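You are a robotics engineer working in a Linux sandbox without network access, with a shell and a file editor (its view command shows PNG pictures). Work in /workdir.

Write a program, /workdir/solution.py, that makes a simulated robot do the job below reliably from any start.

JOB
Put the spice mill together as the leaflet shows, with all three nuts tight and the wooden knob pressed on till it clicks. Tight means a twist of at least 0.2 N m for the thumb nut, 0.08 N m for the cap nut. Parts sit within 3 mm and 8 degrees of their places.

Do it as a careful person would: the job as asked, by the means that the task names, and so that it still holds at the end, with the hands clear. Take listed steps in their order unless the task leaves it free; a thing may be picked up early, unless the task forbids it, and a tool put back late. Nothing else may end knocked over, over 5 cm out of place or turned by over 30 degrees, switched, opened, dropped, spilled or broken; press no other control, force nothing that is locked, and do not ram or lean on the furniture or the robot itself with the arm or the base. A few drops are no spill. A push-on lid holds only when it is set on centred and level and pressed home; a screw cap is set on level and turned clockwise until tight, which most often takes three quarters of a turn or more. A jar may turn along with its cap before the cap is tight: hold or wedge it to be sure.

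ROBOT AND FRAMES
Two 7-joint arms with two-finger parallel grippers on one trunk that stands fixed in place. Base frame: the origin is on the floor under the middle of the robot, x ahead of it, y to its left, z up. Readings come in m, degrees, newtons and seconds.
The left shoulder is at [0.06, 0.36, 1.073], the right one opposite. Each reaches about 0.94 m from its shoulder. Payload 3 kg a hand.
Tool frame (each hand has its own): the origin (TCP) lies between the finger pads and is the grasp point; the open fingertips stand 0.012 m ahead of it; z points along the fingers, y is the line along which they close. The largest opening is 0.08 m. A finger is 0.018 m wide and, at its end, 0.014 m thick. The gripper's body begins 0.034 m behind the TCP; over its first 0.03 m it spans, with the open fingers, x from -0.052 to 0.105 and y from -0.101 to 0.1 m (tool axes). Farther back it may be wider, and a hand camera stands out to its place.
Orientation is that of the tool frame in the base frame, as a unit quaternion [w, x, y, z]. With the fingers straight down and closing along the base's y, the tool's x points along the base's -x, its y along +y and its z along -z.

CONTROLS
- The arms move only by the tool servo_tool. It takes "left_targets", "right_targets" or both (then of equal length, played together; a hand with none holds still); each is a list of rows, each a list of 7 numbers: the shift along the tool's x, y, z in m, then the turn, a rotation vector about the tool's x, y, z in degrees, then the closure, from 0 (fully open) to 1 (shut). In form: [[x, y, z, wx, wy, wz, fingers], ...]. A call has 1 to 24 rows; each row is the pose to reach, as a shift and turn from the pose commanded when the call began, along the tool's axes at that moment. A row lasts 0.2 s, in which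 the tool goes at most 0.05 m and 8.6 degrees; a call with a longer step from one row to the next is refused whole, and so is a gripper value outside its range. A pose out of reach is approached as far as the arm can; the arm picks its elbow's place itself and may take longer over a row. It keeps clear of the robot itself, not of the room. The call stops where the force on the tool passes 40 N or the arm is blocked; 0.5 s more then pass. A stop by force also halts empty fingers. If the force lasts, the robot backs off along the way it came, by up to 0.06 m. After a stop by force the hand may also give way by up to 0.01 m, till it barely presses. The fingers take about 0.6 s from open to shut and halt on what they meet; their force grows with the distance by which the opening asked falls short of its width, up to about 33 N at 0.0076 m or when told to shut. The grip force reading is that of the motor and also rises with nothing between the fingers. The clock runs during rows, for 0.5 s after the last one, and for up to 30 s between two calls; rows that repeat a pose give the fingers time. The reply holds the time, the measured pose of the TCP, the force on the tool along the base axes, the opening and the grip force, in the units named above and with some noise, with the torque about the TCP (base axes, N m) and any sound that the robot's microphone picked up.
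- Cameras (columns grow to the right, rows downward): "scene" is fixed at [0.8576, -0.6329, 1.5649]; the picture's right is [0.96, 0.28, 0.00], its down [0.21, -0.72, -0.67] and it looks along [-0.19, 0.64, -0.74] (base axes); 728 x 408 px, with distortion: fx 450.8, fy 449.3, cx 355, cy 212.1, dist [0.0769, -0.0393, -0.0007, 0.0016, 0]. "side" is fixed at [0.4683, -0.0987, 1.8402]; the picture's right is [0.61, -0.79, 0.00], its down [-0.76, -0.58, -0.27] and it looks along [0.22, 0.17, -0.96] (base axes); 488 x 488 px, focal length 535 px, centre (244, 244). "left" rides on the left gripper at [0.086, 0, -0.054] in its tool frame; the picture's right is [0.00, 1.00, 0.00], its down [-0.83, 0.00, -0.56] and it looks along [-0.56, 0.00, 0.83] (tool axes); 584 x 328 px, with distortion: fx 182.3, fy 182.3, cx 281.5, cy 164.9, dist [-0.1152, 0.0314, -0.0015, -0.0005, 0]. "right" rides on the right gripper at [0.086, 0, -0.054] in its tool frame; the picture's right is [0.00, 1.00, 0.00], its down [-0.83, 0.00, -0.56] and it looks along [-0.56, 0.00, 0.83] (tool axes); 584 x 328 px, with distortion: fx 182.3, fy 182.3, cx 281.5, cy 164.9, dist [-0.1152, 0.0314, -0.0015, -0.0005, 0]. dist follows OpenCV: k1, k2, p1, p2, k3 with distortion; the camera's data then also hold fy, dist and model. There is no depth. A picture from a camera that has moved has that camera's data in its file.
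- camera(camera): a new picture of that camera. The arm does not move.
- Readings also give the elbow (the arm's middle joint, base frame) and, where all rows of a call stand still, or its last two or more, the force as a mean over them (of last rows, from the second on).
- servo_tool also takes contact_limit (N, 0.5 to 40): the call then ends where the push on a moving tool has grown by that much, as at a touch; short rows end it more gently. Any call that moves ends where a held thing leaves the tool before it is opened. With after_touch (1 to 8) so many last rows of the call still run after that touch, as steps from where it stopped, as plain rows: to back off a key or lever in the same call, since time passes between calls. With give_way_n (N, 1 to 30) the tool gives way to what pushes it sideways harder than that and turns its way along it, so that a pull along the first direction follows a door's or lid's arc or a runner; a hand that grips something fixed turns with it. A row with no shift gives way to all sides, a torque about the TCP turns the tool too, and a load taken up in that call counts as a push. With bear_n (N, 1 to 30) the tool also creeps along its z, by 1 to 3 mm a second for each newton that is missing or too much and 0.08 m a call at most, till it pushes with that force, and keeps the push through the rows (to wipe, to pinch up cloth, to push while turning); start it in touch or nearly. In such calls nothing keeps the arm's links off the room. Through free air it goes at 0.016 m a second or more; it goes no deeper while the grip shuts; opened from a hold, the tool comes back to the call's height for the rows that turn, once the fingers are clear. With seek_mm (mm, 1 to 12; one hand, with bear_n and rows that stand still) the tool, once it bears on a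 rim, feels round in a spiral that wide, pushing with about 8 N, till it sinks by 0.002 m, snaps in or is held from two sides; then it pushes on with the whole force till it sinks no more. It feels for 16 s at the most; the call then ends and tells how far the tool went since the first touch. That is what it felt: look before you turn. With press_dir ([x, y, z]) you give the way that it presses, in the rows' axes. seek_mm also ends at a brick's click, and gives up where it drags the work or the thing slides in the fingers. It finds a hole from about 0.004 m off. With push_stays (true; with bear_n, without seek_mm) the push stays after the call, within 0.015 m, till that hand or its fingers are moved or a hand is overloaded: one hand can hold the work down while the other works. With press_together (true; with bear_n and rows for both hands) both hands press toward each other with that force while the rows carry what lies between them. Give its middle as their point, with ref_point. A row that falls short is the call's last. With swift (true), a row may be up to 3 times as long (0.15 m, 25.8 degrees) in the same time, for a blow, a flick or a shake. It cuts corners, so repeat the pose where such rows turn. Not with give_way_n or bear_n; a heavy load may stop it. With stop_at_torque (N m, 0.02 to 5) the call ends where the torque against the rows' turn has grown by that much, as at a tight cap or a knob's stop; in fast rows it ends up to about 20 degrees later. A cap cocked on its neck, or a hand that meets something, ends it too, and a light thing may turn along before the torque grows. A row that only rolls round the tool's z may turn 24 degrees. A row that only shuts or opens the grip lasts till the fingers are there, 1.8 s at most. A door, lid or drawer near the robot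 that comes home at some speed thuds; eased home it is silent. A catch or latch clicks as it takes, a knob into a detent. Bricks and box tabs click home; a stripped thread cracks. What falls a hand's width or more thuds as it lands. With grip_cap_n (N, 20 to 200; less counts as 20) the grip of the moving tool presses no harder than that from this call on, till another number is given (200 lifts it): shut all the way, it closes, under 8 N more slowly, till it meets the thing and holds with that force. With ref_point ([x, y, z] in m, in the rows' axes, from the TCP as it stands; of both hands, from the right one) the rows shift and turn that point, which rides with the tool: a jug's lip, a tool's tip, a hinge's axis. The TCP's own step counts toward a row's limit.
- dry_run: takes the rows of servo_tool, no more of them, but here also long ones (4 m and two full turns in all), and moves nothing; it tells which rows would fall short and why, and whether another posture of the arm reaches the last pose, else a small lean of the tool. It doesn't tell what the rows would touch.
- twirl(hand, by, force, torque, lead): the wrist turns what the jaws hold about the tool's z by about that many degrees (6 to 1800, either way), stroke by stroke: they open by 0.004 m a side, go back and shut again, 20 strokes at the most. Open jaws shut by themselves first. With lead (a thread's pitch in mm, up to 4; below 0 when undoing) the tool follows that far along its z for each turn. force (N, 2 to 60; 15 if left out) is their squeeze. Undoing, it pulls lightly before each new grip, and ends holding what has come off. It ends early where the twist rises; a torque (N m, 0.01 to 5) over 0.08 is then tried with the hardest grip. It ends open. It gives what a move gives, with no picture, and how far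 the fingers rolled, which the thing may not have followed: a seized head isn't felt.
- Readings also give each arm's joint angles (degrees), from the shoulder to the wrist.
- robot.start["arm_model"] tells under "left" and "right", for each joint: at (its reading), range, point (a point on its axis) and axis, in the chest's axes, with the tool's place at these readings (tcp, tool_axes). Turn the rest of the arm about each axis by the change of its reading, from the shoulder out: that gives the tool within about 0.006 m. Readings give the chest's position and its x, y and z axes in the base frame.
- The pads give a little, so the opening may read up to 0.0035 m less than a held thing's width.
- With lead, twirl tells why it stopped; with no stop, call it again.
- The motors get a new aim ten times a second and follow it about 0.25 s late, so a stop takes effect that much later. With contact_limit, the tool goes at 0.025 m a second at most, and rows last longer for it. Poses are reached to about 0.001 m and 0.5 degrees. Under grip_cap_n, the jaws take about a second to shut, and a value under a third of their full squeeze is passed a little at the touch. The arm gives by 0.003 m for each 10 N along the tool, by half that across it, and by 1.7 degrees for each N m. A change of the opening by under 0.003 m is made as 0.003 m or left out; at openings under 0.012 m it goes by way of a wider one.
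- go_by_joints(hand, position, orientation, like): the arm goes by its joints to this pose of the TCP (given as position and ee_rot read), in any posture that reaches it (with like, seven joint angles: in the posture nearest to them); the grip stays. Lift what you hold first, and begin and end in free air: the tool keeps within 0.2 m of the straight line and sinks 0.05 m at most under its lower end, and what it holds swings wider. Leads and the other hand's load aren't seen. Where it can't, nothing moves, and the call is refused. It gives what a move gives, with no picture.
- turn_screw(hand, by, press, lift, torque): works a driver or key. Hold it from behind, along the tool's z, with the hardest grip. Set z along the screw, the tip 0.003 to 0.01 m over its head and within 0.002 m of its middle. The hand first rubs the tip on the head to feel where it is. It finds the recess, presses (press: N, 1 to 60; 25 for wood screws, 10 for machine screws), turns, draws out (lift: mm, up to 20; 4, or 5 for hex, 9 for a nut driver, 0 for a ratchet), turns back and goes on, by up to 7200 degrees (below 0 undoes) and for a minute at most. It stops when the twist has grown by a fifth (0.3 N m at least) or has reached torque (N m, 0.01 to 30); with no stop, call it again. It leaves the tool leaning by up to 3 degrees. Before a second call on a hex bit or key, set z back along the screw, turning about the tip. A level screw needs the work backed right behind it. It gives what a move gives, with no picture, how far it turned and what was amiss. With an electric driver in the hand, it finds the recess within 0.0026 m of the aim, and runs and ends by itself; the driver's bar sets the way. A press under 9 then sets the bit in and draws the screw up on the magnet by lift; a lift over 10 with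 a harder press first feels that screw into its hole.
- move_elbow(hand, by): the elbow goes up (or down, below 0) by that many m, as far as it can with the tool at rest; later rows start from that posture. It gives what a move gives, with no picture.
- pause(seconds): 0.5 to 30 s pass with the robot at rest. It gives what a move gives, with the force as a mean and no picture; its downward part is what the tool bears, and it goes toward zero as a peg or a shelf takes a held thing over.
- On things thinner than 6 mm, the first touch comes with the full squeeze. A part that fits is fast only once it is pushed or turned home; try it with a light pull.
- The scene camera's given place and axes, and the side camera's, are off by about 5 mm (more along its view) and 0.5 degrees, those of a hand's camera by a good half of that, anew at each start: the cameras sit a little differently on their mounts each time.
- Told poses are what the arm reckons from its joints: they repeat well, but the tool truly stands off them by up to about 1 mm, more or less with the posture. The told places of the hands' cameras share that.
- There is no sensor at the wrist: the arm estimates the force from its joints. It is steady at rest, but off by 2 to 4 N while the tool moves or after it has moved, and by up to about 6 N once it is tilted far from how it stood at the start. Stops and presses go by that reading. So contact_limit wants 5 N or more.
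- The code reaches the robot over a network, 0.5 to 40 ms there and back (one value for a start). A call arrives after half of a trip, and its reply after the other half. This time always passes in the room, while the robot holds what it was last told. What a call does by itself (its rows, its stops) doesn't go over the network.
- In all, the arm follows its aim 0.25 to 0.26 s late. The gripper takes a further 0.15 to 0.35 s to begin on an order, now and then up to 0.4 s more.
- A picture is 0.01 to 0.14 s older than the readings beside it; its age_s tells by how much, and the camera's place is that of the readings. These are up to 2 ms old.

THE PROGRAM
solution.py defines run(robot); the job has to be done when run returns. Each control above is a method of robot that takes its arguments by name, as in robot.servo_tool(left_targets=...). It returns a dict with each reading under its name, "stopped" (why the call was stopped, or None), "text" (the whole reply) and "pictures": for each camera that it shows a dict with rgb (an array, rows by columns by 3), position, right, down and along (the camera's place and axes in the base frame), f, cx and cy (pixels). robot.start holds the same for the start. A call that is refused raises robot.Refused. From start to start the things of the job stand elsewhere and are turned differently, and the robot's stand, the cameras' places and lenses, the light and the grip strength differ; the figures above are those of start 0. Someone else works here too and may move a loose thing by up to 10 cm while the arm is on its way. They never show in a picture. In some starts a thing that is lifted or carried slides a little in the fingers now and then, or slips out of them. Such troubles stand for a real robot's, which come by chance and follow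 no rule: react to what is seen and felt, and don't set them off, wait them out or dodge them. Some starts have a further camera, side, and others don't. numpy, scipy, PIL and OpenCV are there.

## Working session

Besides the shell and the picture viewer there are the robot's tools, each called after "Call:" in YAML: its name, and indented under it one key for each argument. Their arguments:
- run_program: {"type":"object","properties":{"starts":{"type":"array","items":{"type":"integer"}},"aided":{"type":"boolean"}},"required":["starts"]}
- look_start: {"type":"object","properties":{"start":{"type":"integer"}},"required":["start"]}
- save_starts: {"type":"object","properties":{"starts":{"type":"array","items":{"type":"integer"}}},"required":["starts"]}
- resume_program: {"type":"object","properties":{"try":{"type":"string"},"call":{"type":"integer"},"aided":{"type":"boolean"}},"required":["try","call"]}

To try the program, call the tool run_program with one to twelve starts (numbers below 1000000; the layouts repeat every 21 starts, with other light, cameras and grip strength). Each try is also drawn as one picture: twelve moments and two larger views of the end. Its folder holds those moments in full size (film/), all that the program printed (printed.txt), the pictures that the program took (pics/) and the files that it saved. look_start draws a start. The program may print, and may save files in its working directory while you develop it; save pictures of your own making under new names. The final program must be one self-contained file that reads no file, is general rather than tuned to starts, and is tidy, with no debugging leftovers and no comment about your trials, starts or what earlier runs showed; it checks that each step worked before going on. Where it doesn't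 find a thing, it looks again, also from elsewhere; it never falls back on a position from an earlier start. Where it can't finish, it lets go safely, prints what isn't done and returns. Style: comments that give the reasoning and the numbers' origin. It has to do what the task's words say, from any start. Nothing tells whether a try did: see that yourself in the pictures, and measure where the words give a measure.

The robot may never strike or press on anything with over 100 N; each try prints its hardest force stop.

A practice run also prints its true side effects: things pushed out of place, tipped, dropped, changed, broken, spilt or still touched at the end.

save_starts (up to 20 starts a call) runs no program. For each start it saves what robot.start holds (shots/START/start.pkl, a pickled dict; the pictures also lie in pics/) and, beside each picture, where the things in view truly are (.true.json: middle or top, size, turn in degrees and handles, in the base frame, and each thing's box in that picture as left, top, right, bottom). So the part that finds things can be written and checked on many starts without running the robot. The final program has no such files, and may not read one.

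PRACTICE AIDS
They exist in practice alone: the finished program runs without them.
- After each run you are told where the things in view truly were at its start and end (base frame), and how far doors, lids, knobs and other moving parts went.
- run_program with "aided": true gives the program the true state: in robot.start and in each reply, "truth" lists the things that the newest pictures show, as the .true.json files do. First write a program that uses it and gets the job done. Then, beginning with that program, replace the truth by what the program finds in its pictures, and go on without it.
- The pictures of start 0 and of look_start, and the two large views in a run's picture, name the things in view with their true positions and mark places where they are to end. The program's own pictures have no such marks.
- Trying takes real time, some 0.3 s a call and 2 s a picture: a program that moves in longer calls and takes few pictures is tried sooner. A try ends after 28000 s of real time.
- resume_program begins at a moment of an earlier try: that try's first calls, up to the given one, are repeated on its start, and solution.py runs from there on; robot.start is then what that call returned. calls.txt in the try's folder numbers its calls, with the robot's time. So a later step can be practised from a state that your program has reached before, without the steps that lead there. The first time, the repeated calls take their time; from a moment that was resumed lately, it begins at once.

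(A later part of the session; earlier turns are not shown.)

```bash
cd /workdir; cat src/c_view.py src/d_arm.py
```

```text
class View:
    """One picture with its camera. mount corrects the told place of the camera; tool and width say where the hand was."""

    def __init__(self, picture, mount=None, tool=None, width=0.0):
        self.rgb = np.asarray(picture["rgb"], np.float32)
        left, _, right = np.linalg.svd(np.c_[picture["right"], picture["down"], picture["along"]])
        self.told = Pose(np.asarray(picture["position"]) * 1000, left @ right)
        self.camera = self.told @ (mount or Pose())
        self.focal = np.array([picture["f"], picture.get("fy", picture["f"])], float)
        self.centre = np.array([picture["cx"], picture["cy"]], float)
        self.dist = np.array(picture.get("dist", np.zeros(5)), float)
        self.tool, self.width = tool, width
        self.smooth = cv2.GaussianBlur(self.rgb, (0, 0), 0.6)

    def project(self, points, camera=None):
        local = (camera or self.camera).inverse()(points)
        x, y = (local[..., i] / np.maximum(local[..., 2], 1.0) for i in (0, 1))
        k1, k2, p1, p2, k3 = self.dist
        r2 = np.minimum(x * x + y * y, 6.0)  # the lens polynomial holds only within the picture
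        scale = 1 + r2 * (k1 + r2 * (k2 + r2 * k3))
        bent = np.stack([x * scale + 2 * p1 * x * y + p2 * (r2 + 2 * x * x),
                         y * scale + 2 * p2 * x * y + p1 * (r2 + 2 * y * y)], -1)
        return bent * self.focal + self.centre

    def shows(self, points, hiding=(), border=4):
        """Which points lie in the picture, clear of the hand and of the (shape, pose) pairs in hiding."""
        pixel = self.project(points)
        ok = (pixel > border).all(-1) & (pixel < np.array(self.rgb.shape[1::-1]) - 1 - border).all(-1)
        if self.tool is not None:
            hiding = [*hiding, *((shape, self.tool @ pose) for shape, pose in hand_pieces(self.width))]
        for shape, pose in hiding:
            local = pose.inverse()
            ok[ok] = ~shape.blocks(local(points[ok]), local(self.camera.p), margin=1.0)
        return ok

    def colours(self, pixels):
        return np.stack([map_coordinates(self.smooth[..., c], [pixels[..., 1], pixels[..., 0]], order=1, mode="nearest")
                         for c in range(3)], -1)


class Trace:
    """The edges of a shape as one view should show them, with the picture's contrast across each."""

    STEP = 0.5  # pixels between samples across an edge

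    def __init__(self, view, shape, pose, span, hiding=()):
        points, tangents = shape.edges(pose.inverse()(view.camera.p))
        seen = view.shows(pose(points), hiding)
        points, tangents = points[seen], tangents[seen]
        pixels = view.project(pose(points))
        along = view.project(pose(points + tangents)) - pixels
        # An edge that points at the camera has no direction in the picture.
        broad = np.linalg.norm(along, axis=1) * np.linalg.norm(pose(points) - view.camera.p, axis=1) > 0.25 * view.focal[0]
        self.view, self.points, self.pixels, along = view, points[broad], pixels[broad], unit(along[broad])
        self.normals = np.c_[-along[:, 1], along[:, 0]]
        self.offsets = np.arange(-span, span + 0.01, self.STEP)
        across = np.arange(-span - 0.5, span + 0.51, self.STEP)[:, None] * self.normals[:, None]
        colour = sum(view.colours((self.pixels + side * along)[:, None] + across) for side in (-0.9, 0, 0.9)) / 3
        # Contrast counts relative to brightness, so that edges in the shade weigh as much as lit ones.
        level = colour.mean((1, 2))[:, None] + 40
        self.contrast = np.linalg.norm(colour[:, 2:] - colour[:, :-2], axis=2) / level

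    def shift(self, pose, camera=None):
        """How many pixels each edge moves across itself when the shape takes another pose."""
        return ((self.view.project(pose(self.points), camera) - self.pixels) * self.normals).sum(1)

    def support(self, shifts):
        """The summed edge evidence, at most 1 a point, for each row of shifts."""
        index = np.rint((shifts - self.offsets[0]) / self.STEP).astype(int)
        inside = (index >= 0) & (index < len(self.offsets))
        evidence = self.contrast / (self.contrast + 0.12)
        return (evidence[np.arange(len(self.points)), np.clip(index, 0, len(self.offsets) - 1)] * inside).sum(-1)

    def peaks(self, spread):
        """The offset of the likeliest real edge for each point, and a weight that is 0 where there is none."""
        c, rows = self.contrast, np.arange(len(self.points))
        is_peak = (c[:, 1:-1] >= c[:, :-2]) & (c[:, 1:-1] > c[:, 2:])
        merit = is_peak * c[:, 1:-1] * np.exp(-0.5 * (self.offsets[1:-1] / spread) ** 2)
        best = merit.argmax(1) + 1
        before, top, after = c[rows, best - 1], c[rows, best], c[rows, best + 1]
        found = self.offsets[best] + self.STEP * 0.5 * (before - after) / np.minimum(before - 2 * top + after, -1e-9)
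        weight = (merit.max(1) > 0) * np.clip((top - 0.03) / 0.15, 0, 1)
        return np.where(weight > 0, found, 0.0), weight


def displaced(pose, freedoms, amounts):
    """pose moved by amounts along freedoms: ("slide", direction, reach) or ("spin", axis, reach, centre)."""
    moved = pose
    for (kind, axis, _, *centre), amount in zip(freedoms, amounts):
        moved = moved.shifted(axis * amount) if kind == "slide" else moved.turned(axis, amount, *centre)
    return moved


def on_top(reach, yaw_reach=None):
    """The freedoms of a thing that stands upright."""
    return [("slide", X, reach), ("slide", Y, reach)] + ([] if yaw_reach is None else [("spin", Z, yaw_reach)])


def fit(views, shape, pose, freedoms, hiding=()):
    """Fit shape to the edges in views, starting from pose.

    Each freedom is first searched on a grid as far as its reach, then all are refined together.
    Returns the pose and the share of the expected edges that were found within a pixel of it.
    """
    def linear(traces):
        return [np.stack([t.shift(displaced(pose, freedoms, 0.1 * e)) / 0.1 for e in np.eye(len(freedoms))], 1) for t in traces]

    def trace(span):
        return [t for t in (Trace(v, shape, pose, span, hiding) for v in views) if len(t.points) > 5]

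    reach = np.array([f[2] for f in freedoms], float)
    traces = trace(3)
    if traces and reach.any():
        rates = np.max([np.percentile(abs(j), 90, axis=0) for j in linear(traces)], axis=0)
        traces = trace(min(30, int(np.linalg.norm(rates * reach)) + 2))
        # One grid step moves the edges by about a pixel.
        axes = [np.linspace(-r, r, 2 * min(int(np.ceil(r * rate)), 10) + 1) for r, rate in zip(reach, rates)]
        grid = np.array(list(itertools.product(*axes)))
        score = sum(np.concatenate([t.support(part @ j.T) for part in np.array_split(grid, len(grid) // 500 + 1)])
                    for t, j in zip(traces, linear(traces)))
        pose = displaced(pose, freedoms, grid[np.argmax(score)])
    quality = 0.0
    for spread in (1.5, 1.0, 0.8):
        traces = trace(3)
        if not traces:
            return pose, 0.0
        slopes = np.vstack(linear(traces))
        found, weight = (np.concatenate(c) for c in zip(*(t.peaks(spread) for t in traces)))
        amounts = np.zeros(len(freedoms))
        for _ in range(6):
            w = weight / (1 + ((found - slopes @ amounts) / (0.5 * spread)) ** 2)
            amounts = np.linalg.solve((slopes.T * w) @ slopes + 0.05 * np.eye(len(freedoms)), (slopes.T * w) @ found)
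        pose = displaced(pose, freedoms, amounts)
        quality = float(((abs(found - slopes @ amounts) < 1.0) * np.minimum(1, 3 * weight)).mean())
    return pose, quality


def fit_mount(views, shape, pose, spreads=(2.5, 1.5, 1.0, 0.8)):
    """Where a hand's camera truly sits, from views of one standing shape taken with the wrist turned differently.

    Returns the mount (the true camera in the told camera's axes), the shape's pose and the share of edges found.
    """
    mount, stands = views[0].told.inverse() @ views[0].camera, on_top(0, 0)

    def moved(amounts):
        step = Pose(amounts[:3], Rotation.from_rotvec(amounts[3:6], degrees=True).as_matrix())
        return mount @ step, displaced(pose, stands, amounts[6:])

    for spread in spreads:
        traces = [Trace(view, shape, pose, int(2 * spread) + 2) for view in views]
        found, weight = (np.concatenate(c) for c in zip(*(t.peaks(spread) for t in traces)))

        def misses(amounts):
            camera, place = moved(amounts)
            return weight * (np.concatenate([t.shift(place, t.view.told @ camera) for t in traces]) - found)

        best = least_squares(misses, np.zeros(9), loss="cauchy", f_scale=0.5 * spread)
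        mount, pose = moved(best.x)
        for view in views:
            view.camera = view.told @ mount
    return mount, pose, float(((abs(best.fun) < 1) * np.minimum(1, 3 * weight)).mean())


def pointing(toward, tilt=0.0, roll=0.0):
    """The tool's axes with its camera side toward a bearing, and the fingers tilted from straight down that way."""
    return turn(Z, toward) @ turn(Y, -tilt) @ np.diag([1.0, -1.0, -1.0]) @ turn(X, roll)


def stretch(shoulder, pose):
    """How far the wrist must be from the shoulder: it lies 207 mm behind the TCP and 88 mm off the tool's axis."""
    arm = pose.p - pose.R[:, 2] * 207 - shoulder
    along = arm @ pose.R[:, 2]
    return float(np.hypot(along, np.sqrt(max(arm @ arm - along ** 2, 0)) - 88))


class Arm:
    """One arm. Every move is planned from the measured pose, so errors don't add up."""

    def __init__(self, robot, name):
        self.robot, self.name, self.side = robot, name, 1 if name == "left" else -1
        self.shoulder = np.array([60.0, 360.0 * self.side, 1073.0])
        self.reply, self.mount = robot.start, Pose()
        self.plain_posture = [0.0, -5.0, 0.0, 120.0, 0.0, 65.0, 0.0]  # elbow up, wrist not rolled
        self.load, self.held = None, None  # the part in the fingers, and its pose in the tool's axes
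        self.closure = 1.0 if self.squeeze > 8 else float(np.clip(1 - self.width / 80, 0, 1))

    def read(self, key):
        return self.reply[f"{self.name}_{key}"]

    @property
    def pose(self):
        w, x, y, z = self.read("ee_rot")
        return Pose(np.array(self.read("position")) * 1000, Rotation.from_quat([x, y, z, w]).as_matrix())

    @property
    def width(self):
        return self.read("gripper_width") * 1000

    @property
    def squeeze(self):
        return self.read("grasp_force")

    @property
    def force(self):
        return np.array(self.reply.get(f"{self.name}_mean force", self.read("wrist_force")))

    def rows(self, poses):
        here, rows, last = self.pose.inverse(), [], np.zeros(3)
        for step in (here @ pose for pose in poses):
            # Past half a turn the rotation vector has to grow on, not flip over.
            spin = Rotation.from_matrix(step.R).as_rotvec(degrees=True)
            last = min(spin, spin - 360 * unit(spin), key=lambda option: np.linalg.norm(option - last))
            rows.append([*map(float, step.p / 1000), *map(float, last), self.closure])
        return rows

    def servo(self, rows, **options):
        self.reply = self.robot.servo_tool(**{f"{self.name}_targets": rows}, **options)
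        self.closure = rows[-1][6]
        return not self.reply["stopped"] and not any("out of reach" in key for key in self.reply)

    def play(self, poses, **options):
        """Follow poses; False if the arm was stopped or fell short."""
        return all(self.servo(self.rows(poses[i:i + 24]), **options) for i in range(0, len(poses), 24))

    def winding(self, pose):
        """The bearing of the tool's x, counted so that the wrist's dead zone is never crossed."""
        middle = bearing(pose.p - self.shoulder) + 132 * self.side
        return middle + wrap(bearing(pose.R[:, 1]) + 90 - middle)

    def between(self, a, b, step=35.0, swing=7.0):
        """Poses from a to b, the TCP in a straight line and the wrist turning the way that it can."""
        spin = self.winding(b) - self.winding(a)
        unspun = b.turned(Z, -spin)
        count = int(max(1, np.ceil(np.linalg.norm(b.p - a.p) / step), np.ceil(np.hypot(spin, a.angle_to(unspun)) / swing)))
        return [a.toward(unspun, k / count).turned(Z, spin * k / count) for k in range(1, count + 1)]

    def drawn_in(self, a, b, step=25.0, swing=6.0):
        """The poses between a and b, drawn in toward the shoulder where a turning wrist would be out of reach."""
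        limit = max(705, stretch(self.shoulder, a), stretch(self.shoulder, b)) + 1
        poses = []
        for pose in self.between(a, b, step, swing):
            while stretch(self.shoulder, pose) > limit:
                pose = pose.shifted(-2 * heading(bearing(pose.p - self.shoulder)))
            poses.append(pose)
        return poses

    def move(self, *goals, step=25.0, **options):
        """Go through goals. Where a joint's end is in the way, the elbow is lowered and the move taken up again."""
        for goal in goals:
            for lowered in range(3):
                if self.play(self.drawn_in(self.pose, goal, step), **options):
                    break
                if self.reply["stopped"] or lowered == 2:
                    return False
                print("ELBOW", np.round(self.read("joint angles")), self.read("elbow"), self.pose.p - goal.p)
                self.reply = self.robot.move_elbow(hand=self.name, by=-0.06)
                print("   ->", np.round(self.read("joint angles")), self.read("elbow"))
        return True

    def settle(self, goal, within=0.6):
        """Go to goal, and take up what the servo leaves over."""
        for _ in range(3):
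            if np.linalg.norm(self.pose.p - goal.p) < within and self.pose.angle_to(goal) < 0.3:
                break
            if not self.move(goal, step=5, contact_limit=10):
                break

    def can(self, *goals):
        """Whether the arm's joints allow the way through goals."""
        stations = [self.pose, *goals]
        poses = [pose for a, b in zip(stations, goals) for pose in self.drawn_in(a, b, step=250, swing=50)]
        try:
            reply = self.robot.dry_run(**{f"{self.name}_targets": self.rows(poses[:24])})
        except self.robot.Refused:
            return False
        return not any("fall short" in key for key in reply)

    def unwind(self, goal):
        """Go to goal by the joints, into the posture nearest to the one the arm started in."""
        x, y, z, w = Rotation.from_matrix(goal.R).as_quat()
        self.reply = self.robot.go_by_joints(hand=self.name, position=[float(c) for c in goal.p / 1000],
                                             orientation=[float(c) for c in (w, x, y, z)], like=self.plain_posture)

    def fingers(self, width, **options):
        self.servo([[0.0] * 6 + [float(np.clip(1 - width / 80, 0, 1))]], **options)

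    def look(self):
        picture = self.robot.camera(camera=self.name)["pictures"][self.name]
        return View(picture, self.mount, self.pose, self.width)
```

```bash
cd /workdir; cat src/e_plan.py src/g_bench.py src/h_eyes.py
```

```text
class Hold:
    """A way to hold a part: the tool's pose in the part's axes, the part's width there, and the turns
    about the part's own axis at which the same hold can be taken. cost ranks it among the others."""

    def __init__(self, tool, width, turns, cost):
        self.tool, self.width, self.turns, self.cost = tool, width, turns, cost


ALL_ROUND = range(0, 360, 10)


def pinches(width, point, tilts, turns=ALL_ROUND, toward=0, cost=0.0):
    """Holds with upright pads and the TCP at point. The first tilt is the best."""
    return [Hold(Pose(point, pointing(toward, tilt)), width, turns, cost + abs(tilt - tilts[0]) / 15) for tilt in tilts]


class Part:
    """period is the turn after which the part looks the same (10 stands for a round one), seat its place in the
    case's axes, and entry how far over that place it begins to go over the shaft or a stud."""

    def __init__(self, name, shape, period, seat=None, entry=0, holds=()):
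        self.name, self.shape, self.period, self.entry, self.holds = name, shape, period, entry, holds
        self.seat = None if seat is None else Pose(seat)
        self.pose, self.seated = None, False
        self.spare_holds, self.key, self.short = (), None, 0.0


def make_parts():
    # At a tilt of 35 degrees the hand's camera looks straight down, past the held part onto its seat.
    # A tilted fingertip's lowest corner lies 15 mm under the TCP; the heights keep it 1.5 mm or more over the table
    # and over what lies round the seat. Cone and ring go 80 mm down the shaft, which passes the palm at 42 degrees.
    tilts, along_bar = (35, 45, 25, 15), (10, 0, 20, 30, 40, -10, -20)
    # The hopper is wider than the jaws, so they take its wall, which leans by 21 degrees, at the rim.
    rim = [Hold(Pose([-38.5, 0, 38.9], turn(Y, -21) @ pointing(side, 38)), 4.0, ALL_ROUND, 0) for side in (-90, 90)]
    bar = [hold for x in (-28, 0, 28) for hold in pinches(26, (x, 0, 16.7), along_bar, (0, 180))]
    hub = pinches(25, (0, 0, 16.7), along_bar, (-20, -10, 0, 10, 20, 160, 170, 180, 190, 200))
    pin = [hold for toward in range(0, 360, 30) for hold in pinches(5.9, (85, 0, 27), (35, 45), [0], toward)]
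    nut = pinches(26.8, (0, 0, 19), (*tilts, 0))
    parts = [Part("case", CASE, 360), Part("holder", HOLDER, 90),
             Part("drawer", DRAWER, 360, (0, -52, 14), 0, pinches(59, (0, -4.5, 30), (45, 35), [0], 90)),
             Part("shaft", SHAFT, 60, (0, 0, 60.5), 20, pinches(9.4, (0, 0, 100), tilts)),
             Part("cone", CONE, 60, (0, 0, 84), 108, pinches(24, (-6, 0, 26.5), (42, 50), range(0, 360, 5))),
             Part("ring", RING, 60, (0, 0, 84), 108, pinches(44.6, (0, -6, 26), (42, 50), range(0, 360, 60), 90)),
             Part("hopper", HOPPER, 10, (0, 0, 97), 95, rim),
             Part("bridge", BRIDGE, 180, (0, 0, 140), 52, bar),
             Part("bush", BUSH, 10, (0, 0, 140), 52, pinches(23.4, (0, 0, 26.5), tilts)),
             Part("thumb nut", NUT, 10, (STUDS[0], 0, 150), 10, nut),
             Part("second thumb nut", NUT, 10, (STUDS[1], 0, 150), 10, nut),
             Part("spacer", SPACER, 10, (0, 0, 160), 32, pinches(27.8, (0, 0, 17), tilts)),
             Part("crank", CRANK, 360, (0, 0, 172), 20, hub),
             Part("cap nut", CAP, 10, (0, 0, 182), 10, pinches(26.2, (0, 0, 19), (*tilts, 0))),
             Part("knob", KNOB, 10, (85, 0, 182), 16, pinches(25.8, (0, 0, 33), tilts))]
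    parts = {part.name: part for part in parts}
    parts["crank"].spare_holds = pin
    parts['cone'].key, parts['crank'].key = 17, 9
    for n in ('thumb nut','second thumb nut','cap nut'): parts[n].short = 6
    parts['knob'].short = 8
    return parts


def hand_boxes(opening):
    """The hand as boxes (lowest and highest corner) in the tool's axes; the fingertips come first."""
    half = opening / 2
    fingers = [((-x, half, z0), (x, half + y, z1)) for x, y, z0, z1 in
               ((9, 14, -9, 12), (9.5, 17.5, -14, -9), (10, 21.5, -19, -14), (11, 26, -36, -19))]
    boxes = [box for low, high in fingers for box in ((low, high), ((low[0], -high[1], low[2]), (high[0], -low[1], high[2])))]
    return np.array(boxes + [((-17, -101, -70), (17, 101, -34)), ((-32, -103, -110), (32, 103, -70)),  # palm
                             ((-53, -35, -95), (-17, 35, -44)),  # the housing opposite the camera
                             ((17, -16, -80), (80, 16, -65)), ((78, -14, -80), (106, 14, -46)),  # camera
                             ((-50, -50, -260), (50, 50, -110))], float)  # wrist


def gap(pose, boxes, cloud, within=25.0):
    """The least distance, up to within, between boxes that stand at pose and the points of cloud."""
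    points = pose.inverse()(cloud)
    points = points[((points > boxes[:, 0].min(0) - within) & (points < boxes[:, 1].max(0) + within)).all(1)]
    for low, high in boxes if len(points) else ():
        outside = np.maximum(np.maximum(low - points, points - high), 0)
        within = min(within, float(np.sqrt(np.einsum("ij,ij->i", outside, outside).min())))
    return within


def wrist_of(arm, tool):
    back = arm.shoulder - tool.p
    return tool.p - tool.R[:, 2] * 207 + 88 * unit(back - tool.R[:, 2] * (back @ tool.R[:, 2]))


def wrist_gap(arm, tool, cloud):
    """The wrist's joints fill a ball of 75 mm."""
    return float(np.linalg.norm(cloud - wrist_of(arm, tool), axis=1).min(initial=500.0)) - 75


def room(arm, tool, opening, cloud, way=Z):
    """The least gap between the hand and the points of cloud or the table, as it comes to tool from along way."""
    boxes = hand_boxes(opening)
    corners = np.stack([np.where(corner, boxes[8:, 1], boxes[8:, 0]) for corner in itertools.product((0, 1), repeat=3)])
    cloud = cloud[np.hypot(*(cloud - tool.p)[:, :2].T) < 330]
    gaps = [gap(tool.shifted(way * lift), boxes, cloud, 10) for lift in (0, 8, 20, 40, 70, 110)]
    return min(tool(corners)[..., 2].min() - TABLE, wrist_gap(arm, tool, cloud), *gaps)


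def wrist_bend(arm, tool):
    """Roughly the sixth joint's angle with the elbow up, from the upper arm's 327 mm and the forearm's 393 mm."""
    out = heading(bearing(tool.p - arm.shoulder))
    wrist = wrist_of(arm, tool) - arm.shoulder
    span = np.linalg.norm(wrist)
    inner = np.arccos(np.clip((393 ** 2 + span ** 2 - 327 ** 2) / (2 * 393 * span), -1, 1))
    return 78 + np.degrees(np.arcsin(wrist[2] / span) - inner - np.arctan2(tool.R[:, 2] @ out, -tool.R[2, 2]))


def strain(arm, tool):
    """How ill a pose suits the arm; infinite where it is out of reach or near the wrist's dead zone."""
    length = max(stretch(arm.shoulder, tool.shifted(Z * lift)) for lift in (0, 60))
    twist = (arm.winding(tool) - bearing(tool.p - arm.shoulder)) * arm.side
    if length > 714 or not -35 < twist < 290:
        return np.inf
    # The sixth joint ends at -33 degrees; near that the elbow has to swing far out.
    return max(length - 690, 0) / 10 + abs(twist - 10) / 60 + max(-18 - wrist_bend(arm, tool), 0) / 6


def effort(arm, tool, opening, cloud, way=Z, wanted=7.0):
    """The cost of bringing the hand to tool: its strain, and each millimetre of room that is lacking."""
    cost = strain(arm, tool)
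    if cost < np.inf:
        free = room(arm, tool, opening, cloud, way)
        cost += max(wanted - free, 0) if free > 1.2 else np.inf
    return cost


class Plan:
    """One move of a part: the arm, the tool's pose in the part's axes, the jaws' width and where the part goes."""

    def __init__(self, cost, arm, grip, width, goal):
        self.cost, self.arm, self.grip, self.width, self.goal = cost, arm, grip, width, goal


def opening_for(width):
    return min(80.0, width + 16)


def grips(arms, part, pose, cloud, holds):
    """The holds that can be taken on part at pose, as {(arm, hold): {turn: cost}}."""
    holds = [hold for hold in holds if gap(hold.tool, hand_boxes(0)[8:], part.shape.skin) > 3]
    found = {(arm, hold): {angle: effort(arm, pose @ Pose.upright((0, 0, 0), angle) @ hold.tool, opening_for(hold.width), cloud)
                           for angle in hold.turns} for arm in arms for hold in holds}
    found = {key: {angle: cost for angle, cost in costs.items() if cost < np.inf} for key, costs in found.items()}
    return {key: costs for key, costs in found.items() if costs}


def plans(part, takes, goal, cloud, way=Z):
    """The moves that bring part from one of the grips in takes to goal, or to a pose that looks like it; best first."""
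    found = []
    for (arm, hold), costs in takes.items():
        placing = {}
        for (angle, cost), spin in itertools.product(costs.items(), range(0, 360, part.period)):
            total = (angle + spin) % 360
            if total not in placing:
                placing[total] = effort(arm, goal @ Pose.upright((0, 0, 0), total) @ hold.tool, hold.width + 5, cloud, way, 5.0)
            if placing[total] < np.inf:
                found.append((cost + placing[total] + hold.cost, arm, hold, angle, spin))
    found.sort(key=lambda option: option[0])
    return [Plan(cost, arm, Pose.upright((0, 0, 0), angle) @ hold.tool, hold.width, goal.turned(Z, spin))
            for cost, arm, hold, angle, spin in found[:200]]


class Mishap(Exception):
    """A step went wrong in a way that another attempt may put right."""


class Bench:
    """What stands on the table, and the arms' moves among it."""

    def __init__(self, robot):
        self.robot, self.parts = robot, make_parts()
        self.arms, self.case = [Arm(robot, "left"), Arm(robot, "right")], self.parts["case"]
        self.working = list(self.arms)  # the arms that are not parked

    def standing(self, *but):
        return [part for part in self.parts.values() if part.pose is not None and part not in but]

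    def cloud(self, *but):
        return np.vstack([np.zeros((0, 3)), *(part.pose(part.shape.skin) for part in self.standing(*but))])

    def hiding(self, part, within=130):
        """The neighbours that may hide some of part."""
        return [(other.shape, other.pose) for other in self.standing(part) if flat(other.pose.p - part.pose.p) < within]

    def move_case(self, pose):
        """Take a new pose of the case; what is mounted on it goes along."""
        change = pose @ self.case.pose.inverse()
        for part in self.standing():
            if part.seated or part is self.case:
                part.pose = change @ part.pose

    def clearance(self, arm, tool, cloud):
        """The least gap between the hand with its load, at tool, and the points of cloud or the table."""
        cloud = cloud[cloud[:, 2] > tool.p[2] - 150]
        least = min(tool.p[2] - 15 - TABLE, gap(tool, hand_boxes(arm.width), cloud), wrist_gap(arm, tool, cloud))
        if arm.load:
            shape, pose = arm.load.shape, tool @ arm.held
            least = min(least, pose(shape.points)[:, 2].min() - TABLE, gap(pose, np.array([[shape.low, shape.high]]), cloud))
        return least

    def route(self, arm, start, goal):
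        """The stations from start to goal: up, across at the lowest level that clears everything by 15 mm, and down."""
        cloud = self.cloud(arm.load)
        for level in range(int(min(start.p[2], goal.p[2])), 1120, 15):
            a, b = (pose.shifted(Z * max(0, level - pose.p[2])) for pose in (start, goal))
            if all(self.clearance(arm, tool, cloud) >= 15 for tool in arm.drawn_in(a, b)):
                break
        return [pose for before, pose in zip((start, a, b), (a, b, goal)) if np.linalg.norm(pose.p - before.p) + pose.angle_to(before) > 0.5]

    def travel(self, arm, goal):
        for other in [other for other in self.working if other is not arm]:
            self.park(other)
        self.working = [arm]
        if not arm.move(*self.route(arm, arm.pose, goal)):
            raise Mishap(f"the {arm.name} arm was held up on its way")

    def park(self, arm):
        """Take the arm off the table, to its own side, and bring it into a plain posture if it has wandered from it."""
        toward = np.clip(arm.winding(arm.pose) * arm.side, 0, 180) * arm.side
        rest = Pose([500, 420 * arm.side, 1080], pointing(toward))
        arrived = arm.move(*self.route(arm, arm.pose, rest))
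        joints = arm.read("joint angles")
        if not arrived or abs(joints[2]) > 70 or abs(joints[4]) > 70:
            arm.unwind(Pose(rest.p, pointing(180)))
        self.working = [other for other in self.working if other is not arm]


def eye_pose(target, distance, toward, tilt):
    """The tool's pose that puts target in the middle of the hand camera's picture."""
    R = pointing(toward, tilt)
    return Pose(target - R @ (CAMERA.p + CAMERA.R[:, 2] * distance), R)


class Eyes(Bench):
    """Finding things with the hands' cameras."""

    def view_from(self, arm, pose):
        while stretch(arm.shoulder, pose) > 700:
            pose = pose.shifted(-5 * heading(bearing(pose.p - arm.shoulder)))
        self.travel(arm, pose)
        return arm.look()

    def calibrate(self, arm):
        """Find how the arm's camera truly sits on its mount, from four views of the case with the wrist turned differently."""
        case, out = self.case.pose, bearing(self.case.pose.p - arm.shoulder)
        views = [self.view_from(arm, eye_pose(case([0, 0, 100]), distance, out + twist * arm.side, tilt))
                 for twist, tilt, distance in ((180, 0, 210), (90, 0, 210), (0, 20, 220), (0, 45, 200))]
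        # Each view alone finds the case off by the camera's shift, turned as the camera was.
        seen = [fit([view], CASE, case, [*on_top(10), ("slide", Z, 10)])[0].p for view in views]
        solution = np.linalg.lstsq(np.vstack([np.c_[np.eye(3, 2), -view.told.R] for view in views]), np.concatenate(seen - Z * TABLE), rcond=None)[0]
        for view in views:
            view.camera = view.told @ Pose(solution[2:])
        arm.mount, case, quality = fit_mount(views, CASE, Pose([*solution[:2], TABLE], case.R))
        self.note("mount", arm, case, quality)
        if quality < 0.6:
            raise Mishap("the case was not seen well")
        self.move_case(case)
        return views

    def confirm(self, arm, part, reach):
        """Look at part from where the hand is, and take its place from that picture."""
        yaw = reach if part.period > 90 else {CONE: 30, RING: 8}.get(part.shape) if reach > 3 else None
        view = arm.look()
        pose, quality = fit([view], part.shape, part.pose, on_top(reach, yaw), self.hiding(part))
        self.note("confirm", view, part, pose, quality)
        if quality < 0.4:
            raise Mishap(f"the {part.name} is not where it was")
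        part.pose = pose

    def sight(self, arm):
        """Measure the held part and the case in one picture, so that the camera's own errors cancel."""
        part, view, tool = arm.load, arm.look(), arm.pose
        pads = unit(tool.R[:, 1] * [1, 1, 0])
        freedoms = [("slide", np.cross(pads, Z), 3), ("slide", pads, 1)] + [("spin", Z, 2)] * (part.shape in (CRANK, BRIDGE, DRAWER))
        pose, quality = fit([view], part.shape, tool @ arm.held, freedoms)
        case, case_quality = fit([view], CASE, self.case.pose, on_top(3, 1), [(part.shape, pose), *self.hiding(self.case, 100)])
        self.note("sight", view, arm, pose, quality, case, case_quality)
        if case_quality < 0.55:
            raise Mishap("the case is not where it was")
        self.move_case(case)
        arm.held = tool.inverse() @ pose

    def see_case(self, arm, reach=3):
        """Take the case's place anew, as this arm sees it."""
        view = arm.look()
        case, quality = fit([view], CASE, self.case.pose, on_top(reach, reach / 2), self.hiding(self.case, 100))
        self.note("case", case.p - self.case.pose.p, case.yaw - self.case.pose.yaw, quality)
        if quality < 0.55:
            raise Mishap("the case is not where it was")
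        self.move_case(case)
```

```bash
cd /workdir; cat src/i_job.py
```

```text
def spiral(step, rings):
    """Offsets round a point, nearest first."""
    return [heading(360 * (k + 0.5 * ring) / (6 * ring)) * step * ring for ring in range(1, rings + 1) for k in range(6 * ring)]


class Job(Eyes):
    """The handling of the parts."""

    keep_clear = np.zeros((0, 3))

    def feasible(self, part, options, lift):
        """The first of the plans in options that the arm's joints allow, tried from where the arm is and then from its rest."""
        for rested in (False, True):
            tried = []
            for plan in options:
                take, put = part.pose @ plan.grip, plan.goal @ plan.grip
                if len(tried) == 8 or any(plan.arm is arm and take.angle_to(a) + put.angle_to(b) < 25 for arm, a, b in tried):
                    continue
                tried.append((plan.arm, take, put))
                if plan.arm.can(take.shifted(Z * 50), take, take.shifted(Z * 50), put.shifted(Z * lift), put):
                    return plan
            for arm in () if rested else {plan.arm for plan in options}:
                self.park(arm)
        return None

    def free_spots(self, part, cloud):
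        """Places on the table where part can be set down with room round it, the best first."""
        spots = np.array([(x, y, TABLE) for x in range(630, 800, 20) for y in range(-320, 381, 20)], float)
        free = cKDTree(cloud[:, :2]).query(spots[:, :2])[0] - flat(part.shape.high - part.shape.low) / 2
        merit = np.minimum(free, 50) - 0.05 * np.linalg.norm(spots - part.pose.p, axis=1)
        chosen = []
        for index in np.argsort(-merit):
            if free[index] > 5 and all(flat(spots[index] - spot) > 50 for spot in chosen):
                chosen.append(spots[index])
        return chosen

    def staging(self, part, takes, seat, way, keep_clear):
        """A plan that sets part down at a free spot from which it can be brought to seat."""
        cloud = self.cloud(part)
        middle = (part.shape.low + part.shape.high) / 2 * [1, 1, 0]
        spins = sorted(range(0, part.period, 20), key=lambda spin: abs(wrap(spin, part.period)))
        best = None
        for spot in self.free_spots(part, np.vstack([cloud, keep_clear])):
            options = []
            for spin in spins if part.period > 90 else [0]:
                goal = Pose.upright(spot, part.pose.yaw + spin) @ Pose(-middle)
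                first = plans(part, takes, goal, cloud)
                if first:
                    second = plans(part, grips(self.arms, part, goal, cloud, part.holds), seat, cloud, way) if seat else first
                    if second:
                        options.append((first[0].cost + second[0].cost, first))
            for _, first in sorted(options, key=lambda option: option[0])[:3]:
                best = self.feasible(part, first, 50)
                if best:
                    return best
        raise Mishap(f"there is no place to set the {part.name} down")

    def grasp(self, part, plan):
        """Close the fingers on part as plan says. False if it stands elsewhere than was thought, so that it needs a new plan."""
        arm, thought = plan.arm, part.pose
        arm.fingers(opening_for(plan.width))
        self.travel(arm, (part.pose @ plan.grip).shifted(Z * 48))
        self.confirm(arm, part, 6)
        if flat(part.pose.p - thought.p) > 4 or abs(wrap(part.pose.yaw - thought.yaw)) > 8:
            return False
        for height in (22, 0):
            if not arm.move((part.pose @ plan.grip).shifted(Z * height), step=5, contact_limit=7):
                raise Mishap(f"the fingers did not get down to the {part.name}")
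            self.confirm(arm, part, 1.5)
        arm.settle(part.pose @ plan.grip)
        arm.fingers(0)
        if abs(arm.width - plan.width) > 2.5:
            raise Mishap(f"the fingers did not get the {part.name}")
        return True

    def pick(self, part, plan):
        """Grasp part and lift it."""
        if not self.grasp(part, plan):
            return False
        # The pads have drawn the part to their middle and, if it has flats, into line with them.
        arm = plan.arm
        held = arm.pose.inverse() @ part.pose
        arm.load, arm.held, part.pose = part, held.shifted(Y * (plan.grip.inverse().p[1] - held.p[1])), None
        self.carry(arm, arm.pose.shifted(Z * 25))
        return True

    def carry(self, arm, goal, limit=10):
        """Move the held part slowly, through a tight place."""
        if not arm.move(goal, step=5, contact_limit=limit):
            raise Mishap(f"the {arm.load.name} was held up or lost")

    def release(self, arm, way=Z, by=50):
        """Open the jaws a little and draw the hand away."""
        part, arm.load = arm.load, None
        part.pose = arm.pose @ arm.held
        arm.fingers(arm.width + 6)
        if not arm.move(arm.pose.shifted(way * by), step=5, contact_limit=10):
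            raise Mishap(f"the hand caught on something as it left the {part.name}")

    def lower(self, arm, tool, beyond=2.5):
        """Go down to tool until something bears the part; returns how far over tool that was."""
        for _ in range(4):
            before = arm.pose.p[2]
            arm.move(tool.shifted(-Z * beyond), step=4, contact_limit=6)
            if arm.width < 1.5:
                raise Mishap(f"the {arm.load.name} was lost")
            if arm.pose.p[2] < tool.p[2] + 1 or arm.pose.p[2] > before - 0.6:
                break
        return arm.pose.p[2] - tool.p[2]

    def set_down(self, arm, goal):
        """Stand the held part on the table."""
        part, tool = arm.load, goal @ arm.held.inverse()
        self.travel(arm, tool.shifted(Z * 30))
        self.lower(arm, tool, 1.0)
        self.release(arm)
        part.pose = Pose.upright([*part.pose.p[:2], TABLE], part.pose.yaw)

    def insert(self, arm, seat, short=0.0):
        """Lower the held part onto seat, given in the case's axes, or to short over it."""
        part = arm.load
        self.travel(arm, (self.case.pose @ seat @ arm.held.inverse()).shifted(Z * (part.entry + 8)))
        self.sight(arm)
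        goal = self.case.pose @ seat
        tool = goal @ arm.held.inverse()
        over, offset, spin = part.entry, np.zeros(3), 0
        offsets, spins = spiral(0.9, 3), [10, -10, 20, -20, 30]
        while True:
            aim = tool.turned(Z, spin, goal.p).shifted(offset)
            arm.settle(aim.shifted(Z * (over + 2)), 0.5)
            over = self.lower(arm, aim)
            self.note("insert", arm, part, over, offset, spin)
            if over < short + 2:
                return
            if not offsets:
                raise Mishap(f"the {part.name} does not go onto its place")
            arm.move(arm.pose.shifted(Z * 2))
            if part.key is not None and abs(over - part.key) < 3 and spins:
                spin = spins.pop(0)
            else:
                offset, spin = offsets.pop(0), 0

    def slide_in(self, arm, seat):
        """Slide the held drawer into its slot, and push it home."""
        drawer = arm.load
        self.travel(arm, self.case.pose @ seat.shifted(-Y * 90 + Z * 12) @ arm.held.inverse())
        self.sight(arm)
        # The slot is hardly 1.5 mm higher than the drawer, so its far end, tipped down by a degree, rides in on the base plate.
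        tipped = seat.shifted(Z * 0.8).turned(X, -1.0)
        for across, up in ((0, 0), (0.9, 0), (-0.9, 0), (0, -1), (0, 1), (1.8, 0), (-1.8, 0), (1, -1), (-1, -1), (1, 1), (-1, 1), (0, 2), (0, -2)):
            def tool(out):
                return self.case.pose @ tipped.shifted(X * across - Y * out + Z * up) @ arm.held.inverse()
            arm.settle(tool(86), 0.5)
            entered = arm.move(tool(72), step=2.5, contact_limit=6)
            self.note("slide", arm, drawer, entered, across, up)
            if arm.width < 1.5:
                raise Mishap("the drawer was lost")
            if entered:
                break
        else:
            raise Mishap("the drawer does not go into its slot")
        # The fingers stand 10 mm ahead of the drawer's front panel, so they let go 14 mm out.
        arm.move(self.case.pose @ seat.shifted(X * across - Y * 14 + Z * (up + 0.2)) @ arm.held.inverse(), step=4, contact_limit=7)
        self.note("slid", arm, drawer, (self.case.pose @ seat).inverse()((arm.pose @ arm.held).p))
        into = self.case.pose.R[:, 1]
        self.release(arm, -into, 40)
        arm.fingers(36)
        home = self.case.pose @ seat @ Pose([0, -8.5 - 14.9, 36], pointing(90, 45))
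        arm.move(home.shifted(-into * 35))
        arm.move(home.shifted(into * 1.5), step=3, contact_limit=6)
        out = (home.p - arm.pose.p) @ into
        self.note("pushed", arm, drawer, out)
        drawer.pose = (self.case.pose @ seat).shifted(-into * max(out, 0))
        arm.move(arm.pose.shifted(-into * 25))
        if out > 3.5:
            raise Mishap("the drawer is not home")

    def takes(self, part, holds):
        return grips(self.arms, part, part.pose, self.cloud(part), holds)

    def set_aside(self, part, keep_clear, seat=None, way=Z):
        """Move part to a free spot, away from the points of keep_clear."""
        for _ in range(4):
            plan = self.staging(part, self.takes(part, [*part.holds, *part.spare_holds]), seat, way, keep_clear)
            self.note("plan", part, plan)
            if self.pick(part, plan):
                return self.set_down(plan.arm, plan.goal)

    def loose(self, *but):
        return [part for part in self.standing(*but) if part.holds and not part.seated]

    def clear_way(self, swept, *but):
        """Set aside the loose parts that stand within 4 mm of the points of swept."""
        tree = cKDTree(swept)
        for part in self.loose(*but):
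            if tree.query(part.pose(part.shape.skin))[0].min() < 4:
                self.set_aside(part, swept)

    def rake(self, bar):
        """The bridge can be pinched only from the side or from above, where the arm's reach is short.
        Fingers that point outward reach farther: they go down behind it and draw it nearer."""
        out = bar.pose.R[:, 1] * np.sign(bar.pose.R[0, 1])
        fixed = self.cloud(*self.loose())
        pull = next((d for d in range(10, 150, 10) if grips(self.arms, bar, bar.pose.shifted(-out * d), fixed, bar.holds)), 140) + 10
        skin = bar.pose(BRIDGE.skin)
        self.clear_way(np.vstack([skin - out * d for d in range(0, pull + 22, 4)]), bar)
        cloud, options = self.cloud(bar), []
        for arm, tilt, along in itertools.product(self.arms, (25, 35, 45), (0, -12, 12)):
            # The fingertips' lowest corners run 2 mm over the table, and their backs meet the bar's upper edge.
            sin, cos = np.sin(np.radians(tilt)), np.cos(np.radians(tilt))
            touch = Pose(bar.pose(X * along) + out * (13 + 8 * sin / cos + 9 * cos - 12 * sin) + Z * (2 + 9 * sin + 12 * cos), pointing(bearing(out), tilt))
            cost = max(effort(arm, touch.shifted(out * d), 60, cloud) for d in (8, -pull / 2, -pull))
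            options.append((cost + tilt / 20 + abs(along) / 10, arm, bar.pose.inverse() @ touch))
        cost, arm, touch = min(options, key=lambda option: option[0])
        self.note("rake", arm, pull, cost)
        if cost == np.inf:
            raise Mishap("the bridge is out of reach")
        arm.fingers(60)
        self.travel(arm, (bar.pose @ touch).shifted(out * 8 + Z * 45))
        self.confirm(arm, bar, 6)
        touch = bar.pose @ touch
        done = arm.move(touch.shifted(out * 8), touch.shifted(-out * pull), step=5, contact_limit=10)
        bar.pose = bar.pose.shifted(out * min(0, (arm.pose.p - touch.p) @ out))
        arm.move(arm.pose.shifted(out * 4), arm.pose.shifted(out * 4 + Z * 45))
        if not done:
            raise Mishap("the bridge could not be drawn nearer")
        self.confirm(arm, bar, 8)

    def make_room(self, part):
        """Move the neighbour that keeps the hand from part, or draw part nearer."""
        for other in sorted(self.loose(part), key=lambda other: flat(other.pose.p - part.pose.p))[:3]:
            if grips(self.arms, part, part.pose, self.cloud(part, other), part.holds):
                return self.set_aside(other, part.pose(part.shape.skin))
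        if part.shape is not BRIDGE:
            raise Mishap(f"no hand can get at the {part.name}")
        self.rake(part)

    def fetch(self, part, seat, way=Z):
        """Get part into a hand, held so that it can go to seat; returns the plan."""
        for _ in range(8):
            takes = self.takes(part, part.holds)
            plan = self.feasible(part, plans(part, takes, seat, self.cloud(part), way), part.entry + 8)
            self.note("plan", part, plan)
            if plan:
                if self.pick(part, plan):
                    return plan
            elif takes or self.takes(part, part.spare_holds):
                self.set_aside(part, self.keep_clear, seat, way)
            else:
                self.make_room(part)
        raise Mishap(f"the {part.name} could not be taken")

    def draw_mill(self):
        """Nuts are turned by the upright left hand, which reaches 795 mm from its shoulder. If a stud stands
        farther off, slide the mill nearer by its bush, which is over the middle of the base."""
        shoulder, bush = self.arms[0].shoulder, self.parts["bush"]
        by = max(flat(self.case.pose([x, 0, 0]) - shoulder) for x in STUDS) - 795
        if by <= 0:
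            return
        shift = heading(bearing(shoulder - self.case.pose.p)) * (by + 5)
        plate = self.case.pose(CASE.skin[CASE.skin[:, 2] < 30])
        self.clear_way(np.vstack([plate + shift * share for share in (0.5, 1, 1.5)]))
        cloud = self.cloud(bush)
        takes = [(effort(arm, bush.pose.turned(Z, angle) @ hold.tool, hold.width + 8, cloud) + hold.cost, arm, hold, angle)
                 for arm in self.arms for hold in bush.holds for angle in hold.turns]
        _, arm, hold, angle = min(takes, key=lambda option: option[0])
        grip = Pose.upright((0, 0, 0), angle) @ hold.tool
        arm.fingers(hold.width + 8)
        self.travel(arm, (bush.pose @ grip).shifted(Z * 50))
        self.see_case(arm)
        arm.move(bush.pose @ grip, step=5, contact_limit=7)
        arm.fingers(0)
        before = arm.pose
        arm.move(before.shifted(shift), step=3, contact_limit=20)
        self.note("drawn", arm, shift, arm.pose.p - before.p)
        self.move_case(self.case.pose.shifted((arm.pose.p - before.p) * [1, 1, 0]))
        arm.fingers(hold.width + 8)
        arm.move(arm.pose.shifted(Z * 50), step=5, contact_limit=10)
        self.see_case(arm, 6)

    def tighten(self, nut, torque):
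        """Run a nut that sits on the start of its thread down, and tighten it."""
        arm = self.arms[0]
        facing = pointing(bearing(nut.pose.p - arm.shoulder) + 130)
        arm.fingers(36)
        self.travel(arm, Pose(nut.pose([0, 0, 60]), facing))
        self.see_case(arm)
        self.confirm(arm, nut, 1.5)
        arm.move(Pose(nut.pose([0, 0, 17]), facing), step=5, contact_limit=7)
        arm.settle(Pose(nut.pose([0, 0, 17]), facing), 0.4)
        for _ in range(5):
            arm.reply = self.robot.twirl(hand=arm.name, by=720, force=15, torque=torque, lead=1.0)
            self.note("twirl", arm, arm.reply["text"].split("chest axes")[-1][50:] if _ == 0 else "")
            tell(self, nut.name, "crank", "case")
        arm.move(arm.pose.shifted(Z * 45), step=5, contact_limit=10)

    def mount(self, part):
        """Bring part to its seat and make it fast."""
        seat = part.seat
        if part.name in ("cone", "crank"):
            shaft = self.case.pose.inverse() @ self.parts["shaft"].pose
            seat = seat.turned(Z, wrap(shaft.yaw, 60))
        if part.name == "drawer":
            out = self.case.pose @ seat.shifted(-Y * 92)
            self.keep_clear = np.vstack([out.shifted(self.case.pose.R[:, 1] * d)(part.shape.skin) for d in (-28, 0, 40)])
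            self.clear_way(self.keep_clear, part)
            plan = self.fetch(part, self.case.pose @ seat.shifted(-Y * 14), -self.case.pose.R[:, 1])
            self.slide_in(plan.arm, seat)
            self.keep_clear = np.zeros((0, 3))
        else:
            plan = self.fetch(part, self.case.pose @ seat)
            arm, seat = plan.arm, self.case.pose.inverse() @ plan.goal
            self.insert(arm, seat, part.short)
            if part.shape is KNOB:
                self.press(arm, seat)
            self.release(arm)
            part.pose = (self.case.pose @ seat).shifted(Z * part.short)
        part.seated = True
```

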